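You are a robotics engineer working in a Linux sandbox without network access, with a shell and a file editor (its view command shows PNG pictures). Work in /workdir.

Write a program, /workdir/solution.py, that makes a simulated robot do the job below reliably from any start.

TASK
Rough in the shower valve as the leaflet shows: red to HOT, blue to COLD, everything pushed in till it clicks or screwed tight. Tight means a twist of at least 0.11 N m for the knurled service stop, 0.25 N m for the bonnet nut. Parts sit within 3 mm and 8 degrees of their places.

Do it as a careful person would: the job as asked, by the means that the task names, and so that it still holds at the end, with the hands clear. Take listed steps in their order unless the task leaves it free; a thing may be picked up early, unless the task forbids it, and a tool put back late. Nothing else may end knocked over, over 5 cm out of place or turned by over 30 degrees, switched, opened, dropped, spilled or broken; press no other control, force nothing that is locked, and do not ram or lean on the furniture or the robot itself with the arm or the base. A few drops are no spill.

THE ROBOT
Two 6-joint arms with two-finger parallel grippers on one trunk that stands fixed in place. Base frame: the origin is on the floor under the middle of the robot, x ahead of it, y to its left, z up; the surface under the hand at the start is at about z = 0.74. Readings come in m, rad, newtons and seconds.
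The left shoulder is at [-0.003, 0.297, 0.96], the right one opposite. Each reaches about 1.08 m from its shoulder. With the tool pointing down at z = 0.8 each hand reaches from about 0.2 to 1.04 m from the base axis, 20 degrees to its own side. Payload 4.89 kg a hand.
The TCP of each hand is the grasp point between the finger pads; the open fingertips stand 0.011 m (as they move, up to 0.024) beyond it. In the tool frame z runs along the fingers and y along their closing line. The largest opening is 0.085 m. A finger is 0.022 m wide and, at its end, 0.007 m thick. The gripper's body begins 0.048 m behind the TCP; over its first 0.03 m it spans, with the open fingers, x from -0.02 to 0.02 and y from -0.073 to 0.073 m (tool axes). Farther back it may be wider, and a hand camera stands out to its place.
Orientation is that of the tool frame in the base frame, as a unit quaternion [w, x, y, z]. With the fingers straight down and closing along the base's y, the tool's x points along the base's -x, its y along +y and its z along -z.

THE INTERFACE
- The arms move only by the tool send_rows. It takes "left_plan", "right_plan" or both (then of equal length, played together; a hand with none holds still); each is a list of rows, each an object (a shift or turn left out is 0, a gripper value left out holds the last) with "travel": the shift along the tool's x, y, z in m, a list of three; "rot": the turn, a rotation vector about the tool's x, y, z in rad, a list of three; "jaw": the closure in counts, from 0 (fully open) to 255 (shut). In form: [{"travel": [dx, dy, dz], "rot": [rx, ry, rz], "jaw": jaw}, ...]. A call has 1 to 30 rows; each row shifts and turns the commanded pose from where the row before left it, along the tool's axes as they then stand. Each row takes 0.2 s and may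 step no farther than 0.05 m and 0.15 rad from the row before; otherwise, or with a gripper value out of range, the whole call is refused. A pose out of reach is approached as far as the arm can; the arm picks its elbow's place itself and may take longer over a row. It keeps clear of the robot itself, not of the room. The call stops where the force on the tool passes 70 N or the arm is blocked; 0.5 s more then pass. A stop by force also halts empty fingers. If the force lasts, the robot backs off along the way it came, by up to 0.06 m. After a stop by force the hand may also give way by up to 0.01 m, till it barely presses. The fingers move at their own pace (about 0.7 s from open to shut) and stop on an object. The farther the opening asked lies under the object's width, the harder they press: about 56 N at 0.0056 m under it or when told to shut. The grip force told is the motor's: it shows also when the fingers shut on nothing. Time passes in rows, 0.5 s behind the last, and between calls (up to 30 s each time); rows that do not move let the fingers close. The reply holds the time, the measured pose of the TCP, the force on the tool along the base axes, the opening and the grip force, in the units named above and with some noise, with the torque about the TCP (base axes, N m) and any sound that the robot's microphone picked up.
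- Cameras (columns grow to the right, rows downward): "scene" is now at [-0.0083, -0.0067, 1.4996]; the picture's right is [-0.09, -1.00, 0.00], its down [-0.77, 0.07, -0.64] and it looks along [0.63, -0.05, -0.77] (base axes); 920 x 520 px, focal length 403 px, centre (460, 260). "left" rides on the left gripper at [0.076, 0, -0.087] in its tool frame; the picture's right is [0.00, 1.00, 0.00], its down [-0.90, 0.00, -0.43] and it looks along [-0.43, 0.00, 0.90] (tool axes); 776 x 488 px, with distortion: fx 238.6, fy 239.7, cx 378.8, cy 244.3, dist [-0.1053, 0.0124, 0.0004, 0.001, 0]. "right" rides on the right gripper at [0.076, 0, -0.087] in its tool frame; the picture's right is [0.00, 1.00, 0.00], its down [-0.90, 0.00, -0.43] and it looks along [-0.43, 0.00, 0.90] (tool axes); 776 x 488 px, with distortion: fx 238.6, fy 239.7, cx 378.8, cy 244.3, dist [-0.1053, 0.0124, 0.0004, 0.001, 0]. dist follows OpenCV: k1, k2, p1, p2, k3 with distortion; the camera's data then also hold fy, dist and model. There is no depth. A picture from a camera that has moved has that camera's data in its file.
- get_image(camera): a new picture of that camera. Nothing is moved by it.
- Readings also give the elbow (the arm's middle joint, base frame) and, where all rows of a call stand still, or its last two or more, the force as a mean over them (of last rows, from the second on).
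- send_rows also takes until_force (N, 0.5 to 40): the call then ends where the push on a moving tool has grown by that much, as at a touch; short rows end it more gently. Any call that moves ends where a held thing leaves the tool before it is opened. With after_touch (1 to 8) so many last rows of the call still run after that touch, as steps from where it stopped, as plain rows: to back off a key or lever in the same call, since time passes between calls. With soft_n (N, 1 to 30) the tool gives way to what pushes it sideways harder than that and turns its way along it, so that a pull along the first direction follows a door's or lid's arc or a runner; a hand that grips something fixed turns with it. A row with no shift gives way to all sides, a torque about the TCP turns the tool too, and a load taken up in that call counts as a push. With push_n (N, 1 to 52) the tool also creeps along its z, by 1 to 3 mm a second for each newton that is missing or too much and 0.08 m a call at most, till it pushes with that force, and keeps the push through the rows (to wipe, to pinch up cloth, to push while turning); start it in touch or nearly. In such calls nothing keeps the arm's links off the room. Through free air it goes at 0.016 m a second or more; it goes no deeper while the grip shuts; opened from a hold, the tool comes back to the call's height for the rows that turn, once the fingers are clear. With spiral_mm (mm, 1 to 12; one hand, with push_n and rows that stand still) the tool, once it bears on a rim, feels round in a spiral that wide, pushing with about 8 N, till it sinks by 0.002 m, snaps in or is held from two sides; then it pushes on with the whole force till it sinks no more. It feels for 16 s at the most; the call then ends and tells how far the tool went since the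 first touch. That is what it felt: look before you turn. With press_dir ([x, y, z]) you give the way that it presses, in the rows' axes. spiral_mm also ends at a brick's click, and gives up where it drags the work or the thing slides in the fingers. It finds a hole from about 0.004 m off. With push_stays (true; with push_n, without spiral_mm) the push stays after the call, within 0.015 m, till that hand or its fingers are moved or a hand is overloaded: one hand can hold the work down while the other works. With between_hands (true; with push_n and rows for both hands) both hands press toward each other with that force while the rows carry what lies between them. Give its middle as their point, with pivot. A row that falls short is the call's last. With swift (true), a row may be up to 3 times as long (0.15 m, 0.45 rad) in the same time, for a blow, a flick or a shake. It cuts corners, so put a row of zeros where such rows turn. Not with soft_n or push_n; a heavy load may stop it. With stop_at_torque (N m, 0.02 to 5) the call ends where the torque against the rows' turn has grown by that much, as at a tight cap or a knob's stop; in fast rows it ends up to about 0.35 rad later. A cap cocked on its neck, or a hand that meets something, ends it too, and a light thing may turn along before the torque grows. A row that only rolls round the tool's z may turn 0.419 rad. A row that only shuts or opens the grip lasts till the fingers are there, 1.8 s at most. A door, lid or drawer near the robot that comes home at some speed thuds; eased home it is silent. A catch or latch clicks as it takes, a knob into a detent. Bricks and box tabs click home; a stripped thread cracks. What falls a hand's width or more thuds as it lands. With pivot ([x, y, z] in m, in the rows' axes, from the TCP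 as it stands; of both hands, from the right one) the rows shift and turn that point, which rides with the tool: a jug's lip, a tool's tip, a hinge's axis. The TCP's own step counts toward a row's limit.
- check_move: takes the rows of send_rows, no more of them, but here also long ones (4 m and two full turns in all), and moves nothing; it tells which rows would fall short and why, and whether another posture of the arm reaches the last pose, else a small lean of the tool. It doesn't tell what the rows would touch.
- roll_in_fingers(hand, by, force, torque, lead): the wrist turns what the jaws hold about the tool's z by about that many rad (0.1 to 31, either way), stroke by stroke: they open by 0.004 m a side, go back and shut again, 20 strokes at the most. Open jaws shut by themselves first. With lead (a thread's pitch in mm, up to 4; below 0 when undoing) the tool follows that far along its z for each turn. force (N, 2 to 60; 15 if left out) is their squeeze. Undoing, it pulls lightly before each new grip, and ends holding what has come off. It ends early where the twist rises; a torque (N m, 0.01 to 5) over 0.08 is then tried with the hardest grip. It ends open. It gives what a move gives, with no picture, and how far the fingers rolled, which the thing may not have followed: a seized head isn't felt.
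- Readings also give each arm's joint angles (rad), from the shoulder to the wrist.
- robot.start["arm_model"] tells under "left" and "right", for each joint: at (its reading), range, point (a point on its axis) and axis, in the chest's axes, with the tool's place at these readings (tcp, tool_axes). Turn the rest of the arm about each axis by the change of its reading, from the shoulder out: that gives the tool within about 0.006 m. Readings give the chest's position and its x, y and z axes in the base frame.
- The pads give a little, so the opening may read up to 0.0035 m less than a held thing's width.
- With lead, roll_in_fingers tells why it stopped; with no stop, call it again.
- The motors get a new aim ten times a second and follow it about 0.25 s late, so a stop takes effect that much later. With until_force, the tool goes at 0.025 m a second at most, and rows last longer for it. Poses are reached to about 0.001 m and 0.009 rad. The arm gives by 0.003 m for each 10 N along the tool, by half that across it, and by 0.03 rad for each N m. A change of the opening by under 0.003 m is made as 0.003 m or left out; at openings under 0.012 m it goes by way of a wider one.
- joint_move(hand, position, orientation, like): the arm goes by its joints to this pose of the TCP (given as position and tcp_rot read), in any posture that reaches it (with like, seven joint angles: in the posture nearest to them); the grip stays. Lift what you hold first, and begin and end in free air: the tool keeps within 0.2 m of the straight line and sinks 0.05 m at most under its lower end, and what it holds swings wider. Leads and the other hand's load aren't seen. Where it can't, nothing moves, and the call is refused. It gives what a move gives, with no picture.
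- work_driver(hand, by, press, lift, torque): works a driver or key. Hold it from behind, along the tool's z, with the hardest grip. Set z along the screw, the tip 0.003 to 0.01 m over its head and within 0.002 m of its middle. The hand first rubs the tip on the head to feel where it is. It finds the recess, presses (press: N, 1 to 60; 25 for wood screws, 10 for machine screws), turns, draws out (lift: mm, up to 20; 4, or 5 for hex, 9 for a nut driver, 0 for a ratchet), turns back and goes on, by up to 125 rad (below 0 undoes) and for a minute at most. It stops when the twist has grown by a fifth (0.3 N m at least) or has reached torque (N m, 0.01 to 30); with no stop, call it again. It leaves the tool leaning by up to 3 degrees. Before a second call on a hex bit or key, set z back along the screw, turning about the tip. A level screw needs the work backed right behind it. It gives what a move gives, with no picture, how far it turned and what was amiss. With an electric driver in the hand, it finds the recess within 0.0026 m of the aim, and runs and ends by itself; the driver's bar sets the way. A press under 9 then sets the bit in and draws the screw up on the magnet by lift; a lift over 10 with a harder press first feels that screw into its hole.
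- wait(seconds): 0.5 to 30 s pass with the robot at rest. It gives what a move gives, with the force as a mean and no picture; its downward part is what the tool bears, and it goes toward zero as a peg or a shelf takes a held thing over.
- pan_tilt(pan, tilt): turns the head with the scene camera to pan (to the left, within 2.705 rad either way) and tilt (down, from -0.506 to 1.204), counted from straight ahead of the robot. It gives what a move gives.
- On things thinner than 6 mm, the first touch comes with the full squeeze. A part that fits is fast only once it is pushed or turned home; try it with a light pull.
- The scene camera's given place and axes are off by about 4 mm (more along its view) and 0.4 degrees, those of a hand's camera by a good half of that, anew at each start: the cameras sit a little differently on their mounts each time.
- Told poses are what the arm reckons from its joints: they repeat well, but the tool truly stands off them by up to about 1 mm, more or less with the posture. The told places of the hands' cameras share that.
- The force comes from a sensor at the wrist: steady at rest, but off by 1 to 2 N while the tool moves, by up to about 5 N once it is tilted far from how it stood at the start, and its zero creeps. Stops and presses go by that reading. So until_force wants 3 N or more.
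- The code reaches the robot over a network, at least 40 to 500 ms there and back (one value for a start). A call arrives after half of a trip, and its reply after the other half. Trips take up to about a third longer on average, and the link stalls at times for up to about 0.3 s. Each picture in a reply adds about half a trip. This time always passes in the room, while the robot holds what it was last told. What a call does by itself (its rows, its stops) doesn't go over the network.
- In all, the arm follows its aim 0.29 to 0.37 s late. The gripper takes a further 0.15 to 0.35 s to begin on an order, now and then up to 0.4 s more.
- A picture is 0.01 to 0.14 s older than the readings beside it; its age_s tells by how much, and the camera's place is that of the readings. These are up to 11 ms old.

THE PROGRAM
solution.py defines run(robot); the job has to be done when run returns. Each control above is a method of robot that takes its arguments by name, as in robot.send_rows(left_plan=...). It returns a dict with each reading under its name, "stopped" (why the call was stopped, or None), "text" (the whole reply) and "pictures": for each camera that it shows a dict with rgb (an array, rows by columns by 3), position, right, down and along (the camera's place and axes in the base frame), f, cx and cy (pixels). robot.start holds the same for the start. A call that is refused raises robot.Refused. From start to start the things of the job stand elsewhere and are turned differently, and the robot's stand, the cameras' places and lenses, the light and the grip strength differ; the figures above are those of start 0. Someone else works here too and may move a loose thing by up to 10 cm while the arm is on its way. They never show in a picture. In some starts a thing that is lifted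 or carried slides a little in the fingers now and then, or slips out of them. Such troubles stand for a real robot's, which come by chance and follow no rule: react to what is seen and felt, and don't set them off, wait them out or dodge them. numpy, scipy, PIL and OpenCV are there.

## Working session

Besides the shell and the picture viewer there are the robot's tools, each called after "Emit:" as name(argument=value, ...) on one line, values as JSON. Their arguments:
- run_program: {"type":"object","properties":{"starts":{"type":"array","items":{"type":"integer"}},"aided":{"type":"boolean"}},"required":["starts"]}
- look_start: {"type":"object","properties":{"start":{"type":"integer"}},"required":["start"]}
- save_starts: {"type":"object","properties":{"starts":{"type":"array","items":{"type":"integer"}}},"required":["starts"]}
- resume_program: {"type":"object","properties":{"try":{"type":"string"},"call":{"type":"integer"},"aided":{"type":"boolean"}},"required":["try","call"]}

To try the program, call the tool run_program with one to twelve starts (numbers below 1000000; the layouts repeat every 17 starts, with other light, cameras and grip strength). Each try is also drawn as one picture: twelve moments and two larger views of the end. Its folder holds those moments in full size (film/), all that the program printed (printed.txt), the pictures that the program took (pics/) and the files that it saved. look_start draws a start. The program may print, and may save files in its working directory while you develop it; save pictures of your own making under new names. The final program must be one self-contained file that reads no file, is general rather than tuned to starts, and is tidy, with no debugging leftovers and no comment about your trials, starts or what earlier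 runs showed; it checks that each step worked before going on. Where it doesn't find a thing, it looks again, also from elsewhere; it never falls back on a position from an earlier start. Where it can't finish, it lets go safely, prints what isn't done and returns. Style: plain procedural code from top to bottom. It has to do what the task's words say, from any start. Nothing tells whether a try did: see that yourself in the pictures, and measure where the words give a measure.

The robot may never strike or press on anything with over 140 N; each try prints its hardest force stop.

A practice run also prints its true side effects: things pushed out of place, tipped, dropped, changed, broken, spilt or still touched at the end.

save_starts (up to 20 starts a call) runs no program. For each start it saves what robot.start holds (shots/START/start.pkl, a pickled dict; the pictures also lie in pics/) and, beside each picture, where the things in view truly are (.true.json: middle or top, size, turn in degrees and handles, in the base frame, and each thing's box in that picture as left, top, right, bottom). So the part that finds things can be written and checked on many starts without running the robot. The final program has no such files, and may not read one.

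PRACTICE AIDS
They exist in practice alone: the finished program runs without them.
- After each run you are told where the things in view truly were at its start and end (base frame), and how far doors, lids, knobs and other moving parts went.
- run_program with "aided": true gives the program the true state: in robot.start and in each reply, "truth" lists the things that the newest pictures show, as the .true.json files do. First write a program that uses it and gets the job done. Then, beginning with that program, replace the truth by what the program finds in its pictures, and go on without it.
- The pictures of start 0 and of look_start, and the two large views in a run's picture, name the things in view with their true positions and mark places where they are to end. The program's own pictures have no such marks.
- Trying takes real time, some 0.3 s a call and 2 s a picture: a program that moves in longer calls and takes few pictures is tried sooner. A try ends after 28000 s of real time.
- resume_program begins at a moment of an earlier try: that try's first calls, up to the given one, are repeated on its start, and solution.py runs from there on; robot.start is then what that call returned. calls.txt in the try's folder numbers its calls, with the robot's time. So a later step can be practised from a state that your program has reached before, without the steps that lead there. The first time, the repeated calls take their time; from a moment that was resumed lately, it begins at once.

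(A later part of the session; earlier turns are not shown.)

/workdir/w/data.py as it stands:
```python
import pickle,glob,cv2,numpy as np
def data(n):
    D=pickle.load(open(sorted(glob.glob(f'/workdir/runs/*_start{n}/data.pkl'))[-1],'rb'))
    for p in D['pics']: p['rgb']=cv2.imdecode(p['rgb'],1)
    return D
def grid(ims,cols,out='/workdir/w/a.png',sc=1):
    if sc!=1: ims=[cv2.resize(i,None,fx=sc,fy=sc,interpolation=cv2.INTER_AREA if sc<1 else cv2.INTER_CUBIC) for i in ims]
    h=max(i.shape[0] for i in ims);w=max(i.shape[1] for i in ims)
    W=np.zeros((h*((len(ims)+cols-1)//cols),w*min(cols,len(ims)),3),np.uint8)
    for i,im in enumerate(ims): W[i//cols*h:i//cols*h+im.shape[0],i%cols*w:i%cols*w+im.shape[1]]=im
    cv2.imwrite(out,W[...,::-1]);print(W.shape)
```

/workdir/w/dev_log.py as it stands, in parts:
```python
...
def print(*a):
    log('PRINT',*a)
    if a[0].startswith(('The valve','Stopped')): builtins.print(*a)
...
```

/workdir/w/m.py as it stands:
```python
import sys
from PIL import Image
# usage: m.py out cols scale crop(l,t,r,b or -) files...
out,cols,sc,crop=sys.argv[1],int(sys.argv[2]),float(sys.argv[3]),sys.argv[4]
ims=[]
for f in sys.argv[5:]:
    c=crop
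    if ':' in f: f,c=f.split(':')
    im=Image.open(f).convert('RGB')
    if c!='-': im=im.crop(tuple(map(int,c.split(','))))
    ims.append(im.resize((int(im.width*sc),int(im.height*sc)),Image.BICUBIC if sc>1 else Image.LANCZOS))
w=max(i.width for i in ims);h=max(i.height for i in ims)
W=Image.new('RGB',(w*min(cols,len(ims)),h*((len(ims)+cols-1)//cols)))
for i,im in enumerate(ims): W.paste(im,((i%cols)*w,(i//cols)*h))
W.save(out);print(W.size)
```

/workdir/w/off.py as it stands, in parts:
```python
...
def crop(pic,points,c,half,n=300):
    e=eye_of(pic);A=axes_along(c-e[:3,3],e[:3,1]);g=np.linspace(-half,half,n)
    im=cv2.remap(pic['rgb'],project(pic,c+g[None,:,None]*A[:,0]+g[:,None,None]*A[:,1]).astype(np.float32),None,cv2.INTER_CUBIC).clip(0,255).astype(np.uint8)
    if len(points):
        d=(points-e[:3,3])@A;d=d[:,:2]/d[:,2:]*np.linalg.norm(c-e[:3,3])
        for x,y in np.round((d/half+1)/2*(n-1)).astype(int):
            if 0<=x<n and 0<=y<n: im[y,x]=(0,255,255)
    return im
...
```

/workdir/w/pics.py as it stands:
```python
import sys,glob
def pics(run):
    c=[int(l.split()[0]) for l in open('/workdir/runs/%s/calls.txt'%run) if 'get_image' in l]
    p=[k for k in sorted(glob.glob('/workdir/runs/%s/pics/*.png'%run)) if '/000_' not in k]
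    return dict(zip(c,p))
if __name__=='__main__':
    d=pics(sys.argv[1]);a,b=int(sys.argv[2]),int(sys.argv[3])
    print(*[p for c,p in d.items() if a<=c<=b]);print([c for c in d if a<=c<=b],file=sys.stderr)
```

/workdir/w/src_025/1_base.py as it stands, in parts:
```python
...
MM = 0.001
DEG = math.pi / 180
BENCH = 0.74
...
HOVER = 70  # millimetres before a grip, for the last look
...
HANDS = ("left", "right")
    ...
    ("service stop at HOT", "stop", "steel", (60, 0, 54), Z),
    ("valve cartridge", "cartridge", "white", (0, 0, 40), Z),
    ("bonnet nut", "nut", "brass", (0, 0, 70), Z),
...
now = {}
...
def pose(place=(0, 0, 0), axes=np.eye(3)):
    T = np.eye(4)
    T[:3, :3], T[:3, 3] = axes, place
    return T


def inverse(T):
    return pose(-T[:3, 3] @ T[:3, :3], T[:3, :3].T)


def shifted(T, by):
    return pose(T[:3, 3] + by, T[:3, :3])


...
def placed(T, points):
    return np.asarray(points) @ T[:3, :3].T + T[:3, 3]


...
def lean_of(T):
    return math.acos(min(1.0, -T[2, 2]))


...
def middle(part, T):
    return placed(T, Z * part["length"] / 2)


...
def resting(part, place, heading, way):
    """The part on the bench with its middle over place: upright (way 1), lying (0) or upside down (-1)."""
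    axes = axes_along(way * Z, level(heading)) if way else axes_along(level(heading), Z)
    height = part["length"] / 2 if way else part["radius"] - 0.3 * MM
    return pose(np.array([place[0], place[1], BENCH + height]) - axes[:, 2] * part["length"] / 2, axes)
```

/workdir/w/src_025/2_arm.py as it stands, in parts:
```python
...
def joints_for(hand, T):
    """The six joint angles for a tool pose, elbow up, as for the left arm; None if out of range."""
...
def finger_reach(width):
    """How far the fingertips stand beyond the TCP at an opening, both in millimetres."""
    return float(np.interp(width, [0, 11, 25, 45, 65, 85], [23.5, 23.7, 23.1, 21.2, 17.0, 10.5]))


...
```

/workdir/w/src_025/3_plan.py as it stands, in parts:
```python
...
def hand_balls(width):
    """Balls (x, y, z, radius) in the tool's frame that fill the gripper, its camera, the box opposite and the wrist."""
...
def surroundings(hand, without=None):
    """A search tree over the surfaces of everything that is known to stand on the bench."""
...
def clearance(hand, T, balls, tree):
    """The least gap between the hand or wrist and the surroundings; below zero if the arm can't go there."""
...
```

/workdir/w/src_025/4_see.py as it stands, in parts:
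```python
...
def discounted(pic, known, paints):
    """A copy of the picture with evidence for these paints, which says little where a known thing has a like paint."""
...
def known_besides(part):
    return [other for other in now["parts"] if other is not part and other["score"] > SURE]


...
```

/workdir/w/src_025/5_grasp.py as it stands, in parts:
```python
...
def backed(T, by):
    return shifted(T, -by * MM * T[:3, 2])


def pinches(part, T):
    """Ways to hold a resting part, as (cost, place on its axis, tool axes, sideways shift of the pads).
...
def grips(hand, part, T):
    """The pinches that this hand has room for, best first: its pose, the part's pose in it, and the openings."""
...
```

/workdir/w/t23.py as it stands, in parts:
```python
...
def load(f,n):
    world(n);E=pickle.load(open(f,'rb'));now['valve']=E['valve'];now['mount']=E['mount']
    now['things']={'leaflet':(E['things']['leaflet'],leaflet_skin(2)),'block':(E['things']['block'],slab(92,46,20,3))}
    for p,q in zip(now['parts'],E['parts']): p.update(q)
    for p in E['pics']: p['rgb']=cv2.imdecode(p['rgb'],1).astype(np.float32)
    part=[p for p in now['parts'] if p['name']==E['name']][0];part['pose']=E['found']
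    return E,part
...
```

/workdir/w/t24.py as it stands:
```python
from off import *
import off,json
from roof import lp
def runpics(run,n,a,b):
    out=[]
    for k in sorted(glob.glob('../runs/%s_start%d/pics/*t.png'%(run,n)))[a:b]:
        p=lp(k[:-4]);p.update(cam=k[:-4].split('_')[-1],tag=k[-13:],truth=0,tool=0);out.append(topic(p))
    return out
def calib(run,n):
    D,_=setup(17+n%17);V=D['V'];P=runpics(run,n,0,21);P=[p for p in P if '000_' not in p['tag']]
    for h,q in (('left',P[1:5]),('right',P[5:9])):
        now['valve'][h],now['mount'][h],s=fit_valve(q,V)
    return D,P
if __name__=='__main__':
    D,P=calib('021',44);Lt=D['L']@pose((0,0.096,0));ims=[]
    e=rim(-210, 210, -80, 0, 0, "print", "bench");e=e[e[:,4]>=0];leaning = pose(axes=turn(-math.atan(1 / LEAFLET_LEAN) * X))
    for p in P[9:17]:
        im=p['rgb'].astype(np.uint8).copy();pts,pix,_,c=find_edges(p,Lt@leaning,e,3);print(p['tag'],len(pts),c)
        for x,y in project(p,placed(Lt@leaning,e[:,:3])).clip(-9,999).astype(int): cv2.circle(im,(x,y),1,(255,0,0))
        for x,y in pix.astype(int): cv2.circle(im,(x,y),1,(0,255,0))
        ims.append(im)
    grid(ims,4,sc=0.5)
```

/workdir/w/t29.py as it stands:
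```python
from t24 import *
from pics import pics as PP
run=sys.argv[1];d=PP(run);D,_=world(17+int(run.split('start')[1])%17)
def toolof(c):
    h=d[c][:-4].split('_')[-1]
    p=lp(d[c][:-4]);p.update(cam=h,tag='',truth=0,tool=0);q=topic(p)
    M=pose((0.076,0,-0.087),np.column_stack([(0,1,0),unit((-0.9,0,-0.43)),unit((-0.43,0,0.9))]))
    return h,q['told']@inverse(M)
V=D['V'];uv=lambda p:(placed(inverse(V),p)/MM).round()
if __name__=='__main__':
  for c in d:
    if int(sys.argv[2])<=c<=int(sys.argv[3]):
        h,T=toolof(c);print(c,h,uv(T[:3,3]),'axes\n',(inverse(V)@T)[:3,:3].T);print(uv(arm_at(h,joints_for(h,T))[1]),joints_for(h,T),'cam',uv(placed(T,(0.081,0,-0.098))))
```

```bash
cd /workdir && cat w/t23.py; cat w/t21.py; for n in 37 43; do grep "cartridge\|pick_up\|stopped in" runs/025_start$n/log.txt | awk '/INJECT drop valve/{f=1} f{print} /FAILED valve/{exit}'| grep -v "changed by as much" | sed 's/  */ /g;s/\.\( \|]\)/\1/g;s/valve cartridge/cart/g' | grep -v " 0\.[123][0-9] 0\.[0-9]* none" | cut -c1-150; echo; done
```

```text
from off import *
import off
def load(f,n):
    world(n);E=pickle.load(open(f,'rb'));now['valve']=E['valve'];now['mount']=E['mount']
    now['things']={'leaflet':(E['things']['leaflet'],leaflet_skin(2)),'block':(E['things']['block'],slab(92,46,20,3))}
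    for p,q in zip(now['parts'],E['parts']): p.update(q)
    for p in E['pics']: p['rgb']=cv2.imdecode(p['rgb'],1).astype(np.float32)
    part=[p for p in now['parts'] if p['name']==E['name']][0];part['pose']=E['found']
    return E,part
if __name__=='__main__':
  ims=[]
  for f,n in (('../runs/020_start31/exam195.pkl',31),('../runs/020_start28/exam175.pkl',28)):
    E,part=load(f,n);V=now['valve']['left']
    q=hindrance(part,'left');pl=plan_aside(part,'left')
    print(part['name'],q and q['name'],pl and (pl['cost'],pl['shut'],pl['goal'][2,2]))
    print([ (h,sum(joints_for(h,pose(middle(part,part['pose']),a)@pose(-0.02*Z)) is not None for _,_,a,_ in pinches(part,part['pose'])),len(grips(h,part,part['pose']))) for h in HANDS],part['pose'][:3,2:].T)
    ims+=[crop(p,[],middle(part,part['pose']),0.1,380) for p in E['pics'][:2]]
    off.set_fingers=lambda *a:0
    def tr(h,T): now['aim'][h]=T;print(' travel',h,placed(inverse(V),T[:3,3])/MM,lean_of(T))
    def mv(h,w,*a,**k): now['aim'][h]=w[-1];print('  move',placed(inverse(V),w[-1][:3,3])/MM)
    off.travel=tr;off.move=mv
    drag_clear(part)
  grid(ims,4)
from off import *
import off
n=int(sys.argv[1]);rng=np.random.default_rng(n)
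cases=[(0,-1),(2,0),(3,-1),(3,0),(4,0),(7,1),(7,-1),(9,-1),(11,0.42)]
for i,way in cases:
    D,pics=world(n);V=now['valve']['left'];t=time.time()
    for p in now['parts'][:i]: p.update(pose=V@p['home'],on_valve=True,done=True)
    part=now['parts'][i];spot=free_spots('left',part)[1];h=rng.uniform(0,6.28)
    part['pose']=resting(part,spot,h,round(way));part['tumbled']=True
    if way==0.42:
        T=pose(spot,axes_along(level(h)*0.9-0.43*Z,Z));T[2,3]+=BENCH-placed(T,part['skin'])[:,2].min();part['pose']=T
    o=[]
    for k in range(5):
        pl=plan_direct(part,'left') or plan_aside(part,'left')
        if not pl: o.append('NONE');break
        end=pl['goal']@inverse(pl['grip'])
        o.append('%s %.1f w%d %d/%d %s|'%(pl['hand'][0],pl['cost'],pl['shut'],round(lean_of(pl['tool'])/DEG),round(lean_of(end)/DEG),'HOME' if pl['home'] else round(pl['goal'][2,2])))
        if pl['home']: break
        part.update(pose=pl['goal'],tumbled=round(pl['goal'][2,2])!=part['ways'][0])
    print(part['kind'],way,*o,round(time.time()-t),flush=True)
#255 INJECT drop cart [ 21 -58 145]
#258 PRINT cart: it slipped out of the fingers
#269 measure_anyhow cart at [ 21 -59 20] 0.47 0.32 none true [ 145 -132 16] 90
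#280 measure_anyhow cart at [ 130 -128 40] 0.94 0.73 none true [ 145 -132 16] 90
#310 measure_anyhow cart at [-124 -233 40] 0.44 0.10 none true [ 145 -132 16] 90
#355 search cart False
#355 PRINT cart: the cart is nowhere to be seen
#364 measure_anyhow cart at [ 21 -59 20] 0.42 0.33 none true [ 145 -132 16] 90
#375 measure_anyhow cart at [ 129 -128 40] 0.95 0.70 none true [ 145 -132 16] 90
#405 measure_anyhow cart at [-124 -237 40] 0.44 0.10 none true [ 145 -132 16] 90
#449 measure_anyhow cart at [-151 -326 40] 0.55 0.22 none true [ 145 -132 16] 90
#449 search cart False
#449 PRINT cart: the cart is nowhere to be seen
#460 measure_anyhow cart at [ 21 -59 20] 0.41 0.18 none true [203 -51 16] 90
#473 send_rows stopped in row 6 (left hand): the force on the tool passed its limit at 70 N (the readings are from after the stop); the commanded pose
#473 PRINT cart: the left hand was stopped on its way
#473 FAILED cart the cart could not be fitted

#204 INJECT drop cart [136 54 96]
#207 PRINT cart: it slipped out of the fingers
#218 measure_anyhow cart at [136 54 20] 0.75 0.70 none true [156 -4 16] 90
#229 measure_anyhow cart at [149 1 40] 0.87 0.72 [157 -4 15] 90 true [156 -4 16] 90
#229 search cart True
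#229 look_closely cart 1 [157 -4 15] 0.0 T err [ 0.6 0.7 -1.3]
#229 pick_up left ASIDE [320 -30 18] 0.0 cost 4.0 lean 17/15 w 35.5+13
#249 measure_anyhow cart at [320 -30 18] 0.92 0.62 [322 -29 15] 90 true [321 -29 16] 90
#249 search cart True
#249 look_closely cart 1 [322 -29 15] 0.0 T err [ 0.3 0.2 -1.5]
#249 pick_up left ASIDE [320 -30 18] 0.0 cost 3.5 lean 15/15 w 35.5+13
#269 measure_anyhow cart at [320 -30 18] 0.92 0.63 [320 -30 15] 90 true [319 -30 16] 90
#269 search cart True
#269 look_closely cart 1 [320 -30 15] 0.0 T err [ 0.6 0.6 -1.4]
#269 pick_up left ASIDE [320 -30 18] 0.0 cost 3.5 lean 15/15 w 35.5+13
#288 measure_anyhow cart at [320 -30 18] 0.93 0.67 [320 -29 14] 90 true [319 -30 16] 90
#288 search cart True
#288 look_closely cart 1 [320 -29 14] 0.0 T err [ 0.2 0.7 -1.7]
#288 pick_up left ASIDE [320 -30 18] 0.0 cost 3.5 lean 15/15 w 35.5+13
#308 measure_anyhow cart at [320 -30 18] 0.92 0.61 [321 -30 15] 90 true [320 -30 16] 90
#308 search cart True
#308 look_closely cart 1 [321 -30 15] 0.0 T err [ 0.1 -0 -1.3]
#308 pick_up left ASIDE [320 -30 18] 0.0 cost 3.5 lean 15/15 w 35.5+13
#327 measure_anyhow cart at [320 -30 18] 0.93 0.67 [321 -29 14] 90 true [320 -30 16] 90
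#327 search cart True
#327 look_closely cart 1 [321 -29 14] 0.0 T err [-0.1 0.3 -1.7]
#327 pick_up left ASIDE [320 -30 18] 0.0 cost 3.5 lean 15/15 w 35.5+13
#347 measure_anyhow cart at [320 -30 18] 0.92 0.62 [320 -30 15] 90 true [320 -31 16] 90
#347 search cart True
#347 look_closely cart 1 [320 -30 15] 0.0 T err [ 0.3 0.6 -1.6]
#347 pick_up left ASIDE [320 -30 18] 0.0 cost 3.5 lean 15/15 w 35.5+13
#367 measure_anyhow cart at [320 -30 18] 0.93 0.66 [320 -29 14] 90 true [320 -29 16] 90
#367 search cart True
#367 look_closely cart 1 [320 -29 14] 0.0 T err [-0.1 0.5 -1.8]
#367 pick_up left ASIDE [320 -30 18] 0.0 cost 3.4 lean 15/15 w 35.5+13
#388 measure_anyhow cart at [320 -30 18] 0.93 0.66 none true [320 -31 16] 90
#415 measure_anyhow cart at [273 -38 40] 0.93 0.73 [321 -31 15] 90 true [320 -31 16] 90
#415 search cart True
#415 look_closely cart 1 [321 -31 15] 0.0 T err [ 0.3 0 -1.6]
#415 pick_up left ASIDE [320 -30 18] 0.0 cost 3.5 lean 15/15 w 35.5+13
#436 measure_anyhow cart at [320 -30 18] 0.92 0.65 [320 -29 14] 90 true [319 -28 16] 90
#436 search cart True
#436 look_closely cart 1 [320 -29 14] 0.0 T err [ 0.9 0.2 -1.7]
#436 pick_up left ASIDE [320 -30 18] 0.0 cost 3.4 lean 15/15 w 35.5+13
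#455 measure_anyhow cart at [320 -30 18] 0.93 0.60 [319 -29 15] 90 true [319 -28 16] 90
#455 search cart True
#455 look_closely cart 1 [319 -29 15] 0.0 T err [ 0.5 -0 -1 ]
#455 pick_up left ASIDE [320 -30 18] 0.0 cost 3.4 lean 15/15 w 35.5+13
#474 measure_anyhow cart at [320 -30 18] 0.92 0.63 [320 -29 14] 90 true [320 -29 16] 90
#474 search cart True
#474 look_closely cart 1 [320 -29 14] 0.0 T err [ 0.3 -0.2 -1.8]
#474 pick_up left ASIDE [320 -30 18] 0.0 cost 3.5 lean 15/15 w 35.5+13
#494 measure_anyhow cart at [320 -30 18] 0.91 0.65 [321 -30 14] 90 true [320 -30 16] 90
#494 search cart True
#494 look_closely cart 1 [321 -30 14] 0.0 T err [ 0.2 -0.1 -1.9]
#494 pick_up left ASIDE [320 -30 18] 0.0 cost 3.5 lean 15/15 w 35.5+13
#514 measure_anyhow cart at [320 -30 18] 0.92 0.65 [320 -29 15] 90 true [319 -28 16] 90
#514 search cart True
#514 look_closely cart 1 [320 -29 15] 0.0 T err [ 0.8 0.6 -1.5]
#514 pick_up left ASIDE [320 -30 18] 0.0 cost 3.4 lean 15/15 w 35.5+13
#533 measure_anyhow cart at [320 -30 18] 0.93 0.63 [320 -29 15] 90 true [320 -29 16] 90
#533 search cart True
#533 look_closely cart 1 [320 -29 15] 0.0 T err [ 0.4 0.1 -1.4]
#533 pick_up left ASIDE [320 -30 18] 0.0 cost 3.5 lean 15/15 w 35.5+13
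#545 FAILED cart the cart could not be fitted
```

```bash
cd /workdir && grep "MOVED\|stopped in\|thud\|INJECT\|FAILED" runs/025_start37/log.txt | grep -v "changed by as much" | sed 's/  */ /g;s/\.\( \|]\)/\1/g' | cut -c1-130; awk '/INJECT drop limit/{f=1} f{print} /FAILED limit/{exit}' runs/025_start37/log.txt | grep "PRINT" | cut -c1-100; cd w; python t29.py 025_start37 461 475 | grep -v "^ \[\[\|^ \[[- ]0\.\|^ \[[- ]1\. "; python - <<'E'
from off import *
for n in range(17,33):
    D=data(n);s={}
    for p in D['pics']:
        for t in p['truth']:
            c=(placed(inverse(D['V']),t['centre'])/MM).round()
            if abs(c[0])>420 and abs(c[0])<800 and (t['name'] not in s or abs(c[0])<abs(s[t['name']][0])): s[t['name']]=c
    print(n,*[(k[-14:],tuple(map(int,v))) for k,v in sorted(s.items(),key=lambda kv:abs(kv[1][0])) if 'leaf' in k or abs(v[0])<600])
E
```

```text
#5 MOVED louver slat [0.3 1 0.8] -> [0.4 1 0.8] 0 -90.0
#5 MOVED louver slat [0.4 1 0.8] -> [0.4 1 0.8] 0 -90.0
#95 INJECT drop service stop at COLD [-67 -21 106]
#103 MOVED drilled block [-200 -101 10] -> [-203 -103 10] 0 -90.0
#176 INJECT drop service stop at HOT [-136 -22 74]
#255 INJECT drop valve cartridge [ 21 -58 145]
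#454 MOVED red supply tail [165 -42 8] -> [164 -2 8] 90 1.0
#454 MOVED plaster guard [305 -82 28] -> [313 -62 28] 0 34.0
#454 MOVED leaflet [ 83 -322 133] -> [378 -99 77] 98 -102.0
#472 MOVED leaflet [378 -99 77] -> [ 354 -145 119] 79 -105.0
#473 send_rows stopped in row 6 (left hand): the force on the tool passed its limit at 70 N (the readings are from after the stop)
#473 FAILED valve cartridge the valve cartridge could not be fitted
#475 MOVED leaflet [ 354 -145 119] -> [ 357 -119 69] 102 -105.0
#486 INJECT drop bonnet nut [107 108 66]
#498 MOVED leaflet [ 357 -119 69] -> [ 352 -125 78] 108 -106.0
#500 MOVED leaflet [ 352 -125 78] -> [ 353 -127 67] 102 -105.0
#548 INJECT drop limit ring [ 9 43 130]
#560 MOVED leaflet [ 353 -127 67] -> [ 339 -155 67] 102 -98.0
#562 MOVED leaflet [ 339 -155 67] -> [ 335 -159 59] 105 -97.0
#606 MOVED plaster guard [313 -62 28] -> [325 -65 28] 0 38.0
#606 MOVED leaflet [ 335 -159 59] -> [ 408 -322 28] 118 -123.0
#608 MOVED leaflet [ 408 -322 28] -> [ 409 -327 21] 120 -123.0
#637 MOVED plaster guard [325 -65 28] -> [352 -58 28] 0 49.0
#709 send_rows stopped in row 17 (left hand): the force on the tool passed its limit at 75 N (the readings are from after the stop
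#709 FAILED limit ring the limit ring could not be fitted
#711 MOVED leaflet [ 554 -339 20] -> [ 483 -320 20] 120 -146.0
#749 INJECT drop blue supply tail [-179 -3 74]
#796 INJECT drop blue test cap [-231 5 83]
#843 INJECT drop red test cap [309 61 42]
#886 INJECT drop blanking plug [-66 116 42]
#928 send_rows the left tool went since the first touch: [0.0049, -0.0001, 0.0003] | stopped in row 3 (left hand): it sank and bea
#966 INJECT drop copper riser [-204 -194 37]
#1015 INJECT drop plaster guard [ 28 -4 184]
#1026 send_rows stopped in row 6 (left hand): the held thing left the tool; the commanded pose is now the measured one
#1044 MOVED limit ring [ 450 -165 15] -> [ 478 -166 15] 90 11.0
#1044 MOVED leaflet [ 483 -320 20] -> [ 507 -327 20] 120 -152.0
#1060 MOVED limit ring [ 478 -166 15] -> [ 474 -167 15] 90 12.0
#1060 MOVED leaflet [ 507 -327 20] -> [ 504 -328 20] 120 -151.0
#1062 MOVED limit ring [ 474 -167 15] -> [ 355 -171 15] 90 33.0
#1134 MOVED leaflet [ 504 -328 20] -> [ 434 -315 20] 120 -131.0
#1138 MOVED limit ring [ 355 -171 15] -> [ 410 -166 15] 90 35.0
#1138 MOVED leaflet [ 434 -315 20] -> [ 484 -326 20] 120 -137.0
#1195 FAILED plaster guard the plaster guard could not be fitted
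#551 PRINT limit ring: it slipped out of the fingers
#634 PRINT limit ring: the limit ring is nowhere to be seen
#664 PRINT limit ring: the fingers met something on their way down
#684 PRINT limit ring: the fingers met something on their way down
#699 PRINT limit ring: the fingers met something on their way down
#709 PRINT limit ring: the left hand was stopped on its way
462 left [ 20.  22. 179.] axes
[[-112.  321.  220.]
 [-155.  416.  632.]
 [ -33.  471.  632.]
 [ 102.  169.  421.]
 [ -21.  114.  421.]
 [  20.   23.  421.]] [-0.4192 -0.2488  2.3873  2.1414  1.5682 -2.5109] cam [ 90. -18. 277.]
465 left [  76. -183.  110.] axes
[[-116.  328.  220.]
 [ -61.  182.  615.]
 [  65.  229.  615.]
 [ 167.  -43.  353.]
 [  41.  -91.  353.]
 [  76. -184.  352.]] [-0.3586  0.376   1.9291  2.3008  1.5724  0.1687] cam [  36. -114.  208.]
469 left [  52. -140.  135.] axes
[[-116.  330.  220.]
 [ -82.  234.  632.]
 [  44.  279.  632.]
 [ 144.   -1.  377.]
 [  18.  -46.  377.]
 [  52. -140.  377.]] [-0.3436  0.2425  2.0393  2.2837  1.5701 -0.602 ] cam [ 73. -62. 233.]
472 left [  1. -59. 114.] axes
[[-109.  313.  220.]
 [ -86.  268.  642.]
 [  33.  330.  642.]
 [ 158.   90.  358.]
 [  39.   28.  358.]
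 [  85.  -59.  341.]] [-0.479   0.1201  2.2603  2.2119  1.2616 -2.0738] cam [111. -59. 178.]
475 left [  23. -108.  101.] axes
[[-118.  335.  220.]
 [ -88.  239.  633.]
 [  40.  279.  633.]
 [ 120.   27.  344.]
 [  -8.  -13.  344.]
 [  22. -109.  343.]] [-0.3066  0.2383  2.1625  2.3993  1.5716 -0.305 ] cam [ 22. -27. 200.]
17
18
19
20
21
22
23
24
25
26
27
28
29
30
31
32
```

```bash
cd /workdir/w && python - <<'E'
from off import *
import json
for n in range(16):
    D=data(17+n);s=[]
    for f in glob.glob('../shots/%d/pics/*.true.json'%n):
        j=json.load(open(f));j=j if isinstance(j,list) else [v for v in j.values() if isinstance(v,list)][0]
        for t in j:
            c=(placed(inverse(D['V']),t.get('centre',t.get('middle',t.get('top'))))/MM).round()
            if abs(c[0])>420: s.append((t['name'][-12:],tuple(map(int,c))))
    print(n,sorted(set(s),key=lambda k:abs(k[1][0]))[:2],[k for k in set(s) if 'leaf' in k[0]])
E
python m.py o.png 4 0.38 - $(for n in 1 3 5 7 8 9 11 13 14 15 16 12; do echo ../shots/$n/pics/000_scene.png; done)
```

```text
0 [] []
1 [] []
2 [] []
3 [] []
4 [] []
5 [] []
6 [] []
7 [] []
8 [] []
9 [] []
10 [] []
11 [] []
12 [] []
13 [] []
14 [] []
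15 [] []
(1396, 591)
```

View /workdir/w/o.png

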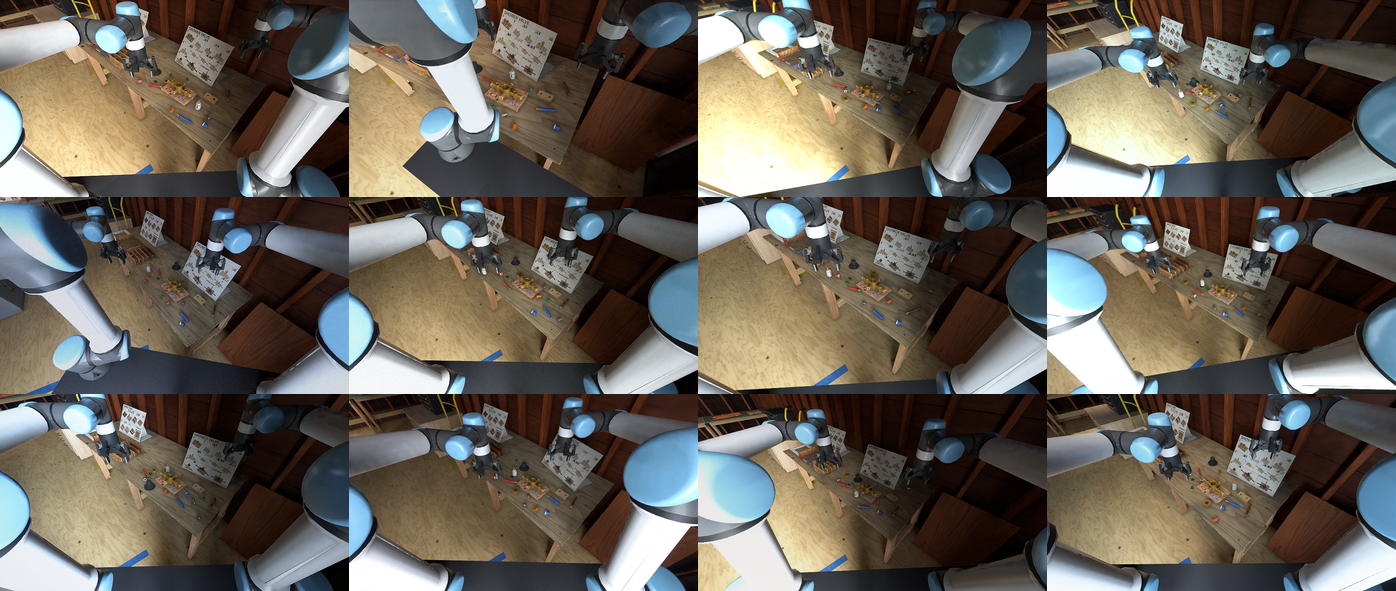

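```bash
cd /workdir/w && cat > t30.py <<'E'
from t23 import *
ims=[]
for f,n in (('../runs/025_start35/exam784.pkl',18),('../runs/025_start36/exam996.pkl',19)):
    E,part=load(f,n);c=np.array(E['truth']['centre'])
    for p in E['pics']:
        q=discounted(p,known_besides(part),part['paints'])
        ims.append(crop(p,[],c,0.11,170))
        ims.append(crop(dict(p,rgb=np.dstack([q['layers']['black']*255]*3)),[],c,0.11,170))
grid(ims,8)
E
python t30.py; grep -n "def grid" -A6 data.py; timeout 400 python t21.py 18
```

```text
(340, 1360, 3)
6:def grid(ims,cols,out='/workdir/w/a.png',sc=1):
7-    if sc!=1: ims=[cv2.resize(i,None,fx=sc,fy=sc,interpolation=cv2.INTER_AREA if sc<1 else cv2.INTER_CUBIC) for i in ims]
8-    h=max(i.shape[0] for i in ims);w=max(i.shape[1] for i in ims)
9-    W=np.zeros((h*((len(ims)+cols-1)//cols),w*min(cols,len(ims)),3),np.uint8)
10-    for i,im in enumerate(ims): W[i//cols*h:i//cols*h+im.shape[0],i%cols*w:i%cols*w+im.shape[1]]=im
11-    cv2.imwrite(out,W[...,::-1]);print(W.shape)
stop -1 r 1.9 w21 45/45 0| l 1.4 w21 45/45 HOME| 22
cartridge 0 r 2.0 w35 31/60 1| l 0.0 w23 0/0 HOME| 13
nut -1 l 4.9 w53 45/45 0| l 1.4 w53 30/60 HOME| 20
nut 0 l 1.3 w53 45/45 HOME| 2
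ring 0 r 1.8 w23 30/60 HOME| 1
cap 1 l 1.4 w24 45/49 HOME| 7
cap -1 l 2.9 w24 45/56 HOME| 11
plug -1 l 1.6 w23 45/45 0| l 0.2 w23 0/13 HOME| 25
guard 0.42 l 3.3 w37 30/4 0| l 1.3 w37 45/45 HOME| 5
```

View /workdir/w/o.png

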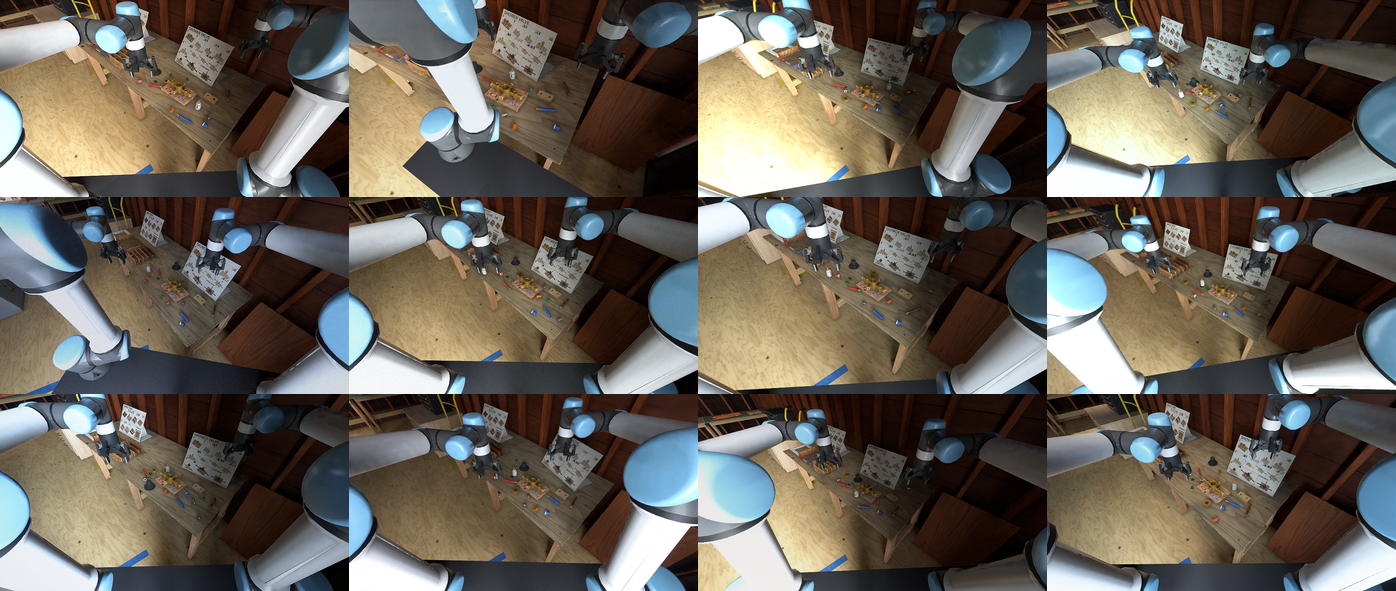

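View /workdir/w/a.png

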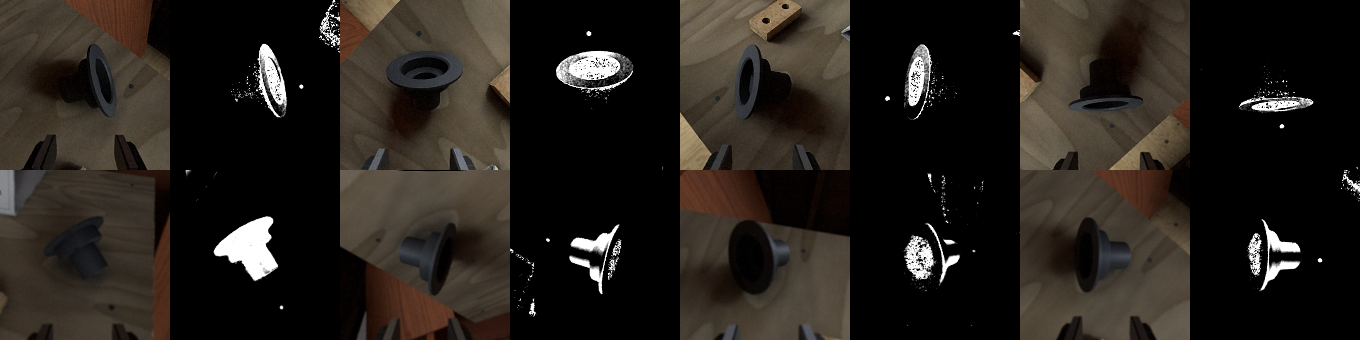

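```bash
cd /workdir && sed -n 172,194p src/1_base.py; sed -n 253,276p src/1_base.py; sed -n 289,302p src/1_base.py
```

```text
def turned(profile, origin=(0, 0, 0), axis=Z, own=None):
    """The cone faces of a turned shape, a row each: origin, axis, start, radius, their changes, paint."""
    return np.array([[*np.multiply(origin, MM), *axis, s0 * MM, r0 * MM, (s1 - s0 or 0.01) * MM, (r1 - r0) * MM,
                      PAINT[own if paint == "own" else paint]]
                     for (s0, r0, _), (s1, r1, paint) in zip(profile, profile[1:])])


def valve_faces():
    faces = [turned([(18, 22.5, ""), (78, 22.5, "brass"), (78, 20, "brass"), (76.7, 18.4, "brass"),
                     (40, 18.4, "bore"), (40, 0, "bore")])]
    for x in (-60, 60):
        faces.append(turned([(18, 12.3, ""), (67.4, 12.3, "brass"), (67.4, 8, "brass"), (65.7, 6.5, "brass"),
                             (52, 6.5, "bore"), (52, 0, "bore")], (x, 0, 0)))
    for axis, end in ((X, 102), (-X, 102), (Y, 56), (-Y, 56)):
        faces.append(turned([(20, 10.3, ""), (end - 22, 10.3, "brass"), (end - 22, 13, "brass"),
                             (end - 4, 13, "brass"), (end - 4, 12.5, "brass"), (end, 12.5, "cream"),
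                             (end, 8.3, "cream"), (end - 1.9, 6.7, "cream"), (end - 17, 6.7, "bore"),
                             (end - 17, 0, "bore")], (0, 0, 42), axis))
    return np.vstack(faces)


def aspects(part):
    """How the part looks from each angle to its axis, for each of its paints.

    Gives points from its middle, half of them on the paint and half just beside it, and the paint's weight.
    """
    centre, pitch = Z * part["length"] / 2, math.sqrt(2 * part["length"] * part["radius"]) / 20
    half = int(math.hypot(part["length"] / 2, part["radius"]) / pitch) + 6
    steps = np.arange(-half, half + 1) * pitch
    order = np.random.default_rng(0).permutation(len(steps) ** 2)
    spots, weights = [], []
    for angle in np.arange(0, 3.15, ASPECT):
        sight = np.array([math.sin(angle), 0, math.cos(angle)])
        rays = unit(placed(pose(-0.22 * sight, axes_along(sight, Y)), np.stack(np.meshgrid(steps, steps, 0), -1).reshape(-1, 3)))
        face, far = cast(part["faces"], centre + 0.22 * sight, rays)
        points = 0.22 * sight + rays * np.where(face < 0, 0.22, far)[:, None]
        drawing = np.append(part["faces"][:, 10], 0)[face].reshape(len(steps), -1)
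        for paint in part["paints"]:
            on = (drawing == PAINT[paint]).astype(np.uint8)
            beside = (cv2.dilate(on, np.ones((7, 7))) - cv2.dilate(on, np.ones((3, 3)))) * (drawing != PAINT["bore"])
            spots += [points[np.resize(order[mask.ravel()[order] > 0], 48)] for mask in (on, beside)]
            weights.append(math.sqrt(on.sum()))
    return np.reshape(spots, (-1, len(part["paints"]), 96, 3)), np.reshape(weights, (-1, len(part["paints"])))


def middle(part, T):
    return placed(T, Z * part["length"] / 2)


def lies(T):
    return abs(T[2, 2]) < 0.7


def resting(part, place, heading, way):
    """The part on the bench with its middle over place: upright (way 1), lying (0) or upside down (-1)."""
    axes = axes_along(way * Z, level(heading)) if way else axes_along(level(heading), Z)
    height = part["length"] / 2 if way else part["radius"] - 0.3 * MM
    return pose(np.array([place[0], place[1], BENCH + height]) - axes[:, 2] * part["length"] / 2, axes)
```

```bash
cd /workdir/w && cat > t31.py <<'E'
from t23 import *
for f,n in (('../runs/025_start35/exam761.pkl',18),('../runs/025_start36/exam1037.pkl',19),('../runs/025_start43/exam229.pkl',26),('../runs/025_start43/exam269.pkl',26)):
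    E,part=load(f,n);part['tumbled']=True;part['last_seen']=middle(part,part['pose']);V=now['valve']['left']
    print(part['name'],(inverse(V)@part['pose'])[:3,2:].T.ravel())
    for h in HANDS:
        g=grips(h,part,part['pose'])
        print(h,len(g),sorted({(round(math.acos(-p['grip'][2,2])/DEG),round(lean_of(p['tool'])/DEG)) for p in g})[:6])
    part['pose']=resting(part,part['last_seen'],0,0) if 0 else part['pose']
    T=part['pose'];hand='right' if n<20 else 'left';tree=surroundings(hand,part);floor=now["valve"][hand][2, 3] + 2 * MM
    for cost, along, axes, side in pinches(part, T):
        if abs(axes[2,1])>0.05 or -axes[:,2]@T[:3,2]<0.45: continue
        point, down = placed(T, along * Z), -axes[2]
        below = min(10, (point[2] - floor) / MM - (part["width"] / 2 + 11) * abs(down[1]) * (floor < BENCH + 0.01))
        if side is None:
            side = np.sign(down[0]) * max(0, 11 - below / (2 * abs(down[0]) + 1e-6))
        depth = (below - 11 * abs(down[0]) + side * down[0]) / down[2]
        tips = pose(point - axes @ (side, 0, -depth) * MM, axes)
        x, y, z = placed(inverse(tips) @ T, part["skin"]).T / MM
        surely, width = (2 * abs(y[(abs(x) < 11 + margin) & (z < margin)]).max(initial=0) - 0.5 for margin in (-2, 1.5))
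        W = backed(tips, finger_reach(width))
        poses = [W, backed(W, 25), backed(W, HOVER), shifted(W, 0.02 * Z), shifted(W, 0.04 * Z)]
        if side and along<0.06: print('  ',round(lean_of(W)/DEG),round(down[0],1),round(surely),round(width),[round(clearance(hand,P,hand_balls(width+13),tree)/MM) for P in poses],joints_for(hand,W))
E
python t31.py
```

```text
plaster guard [-0.03 -0.89 -0.45  0.22 -0.05  0.04]
left 0 []
right 12 [(90, 39), (103, 23), (105, 30)]
   55 -0.8 37 37 [-1000, -1000, -1000, -1000, -1000] None
   55 0.8 37 37 [-1000, -1000, -1000, -1000, -1000] None
plaster guard [-0.7   0.59 -0.4  -0.3  -0.21  0.04]
left 16 [(72, 51), (87, 40), (100, 23), (102, 31)]
right 82 [(69, 45), (69, 46), (70, 48), (72, 51), (84, 30), (84, 31)]
   55 -0.8 37 37 [-1000, 25, -1000, 25, 25] [-0.47  0.93  2.47  4.28  1.12  2.8 ]
   55 0.8 37 37 [-1000, 3, -1000, 8, 25] [-0.47  0.93  2.47  4.28  1.12 -0.35]
valve cartridge [ 0.4  -0.92  0.    0.14  0.03  0.01]
left 8 [(105, 18), (105, 25), (120, 31), (120, 36)]
right 4 [(120, 31), (135, 48), (145, 57)]
   30 -0.5 35 35 [-1000, -1000, -1000, -1000, -1000] None
   45 -0.7 35 35 [-1000, -1000, -1000, -1000, -1000] None
   55 -0.8 35 35 [-1000, -1000, -1000, -1000, -1000] None
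   30 0.5 35 35 [-1000, -1000, -1000, -1000, -1000] None
   45 0.7 35 35 [-1000, -1000, -1000, -1000, -1000] None
   55 0.8 35 35 [-1000, -1000, -1000, -1000, -1000] None
valve cartridge [ 0.71 -0.71  0.    0.29 -0.    0.01]
left 26 [(105, 15), (105, 18), (105, 25), (120, 30), (120, 31), (120, 36)]
right 0 []
   30 -0.5 35 35 [-1000, -1000, -1000, -1000, -1000] None
   45 -0.7 35 35 [-1000, -1000, -1000, -1000, -1000] None
   55 -0.8 35 35 [-1000, -1000, -1000, -1000, -1000] None
   30 0.5 35 35 [-1000, -1000, -1000, -1000, -1000] None
   45 0.7 35 35 [-1000, -1000, -1000, -1000, -1000] None
   55 0.8 35 35 [-1000, -1000, -1000, -1000, -1000] None
```

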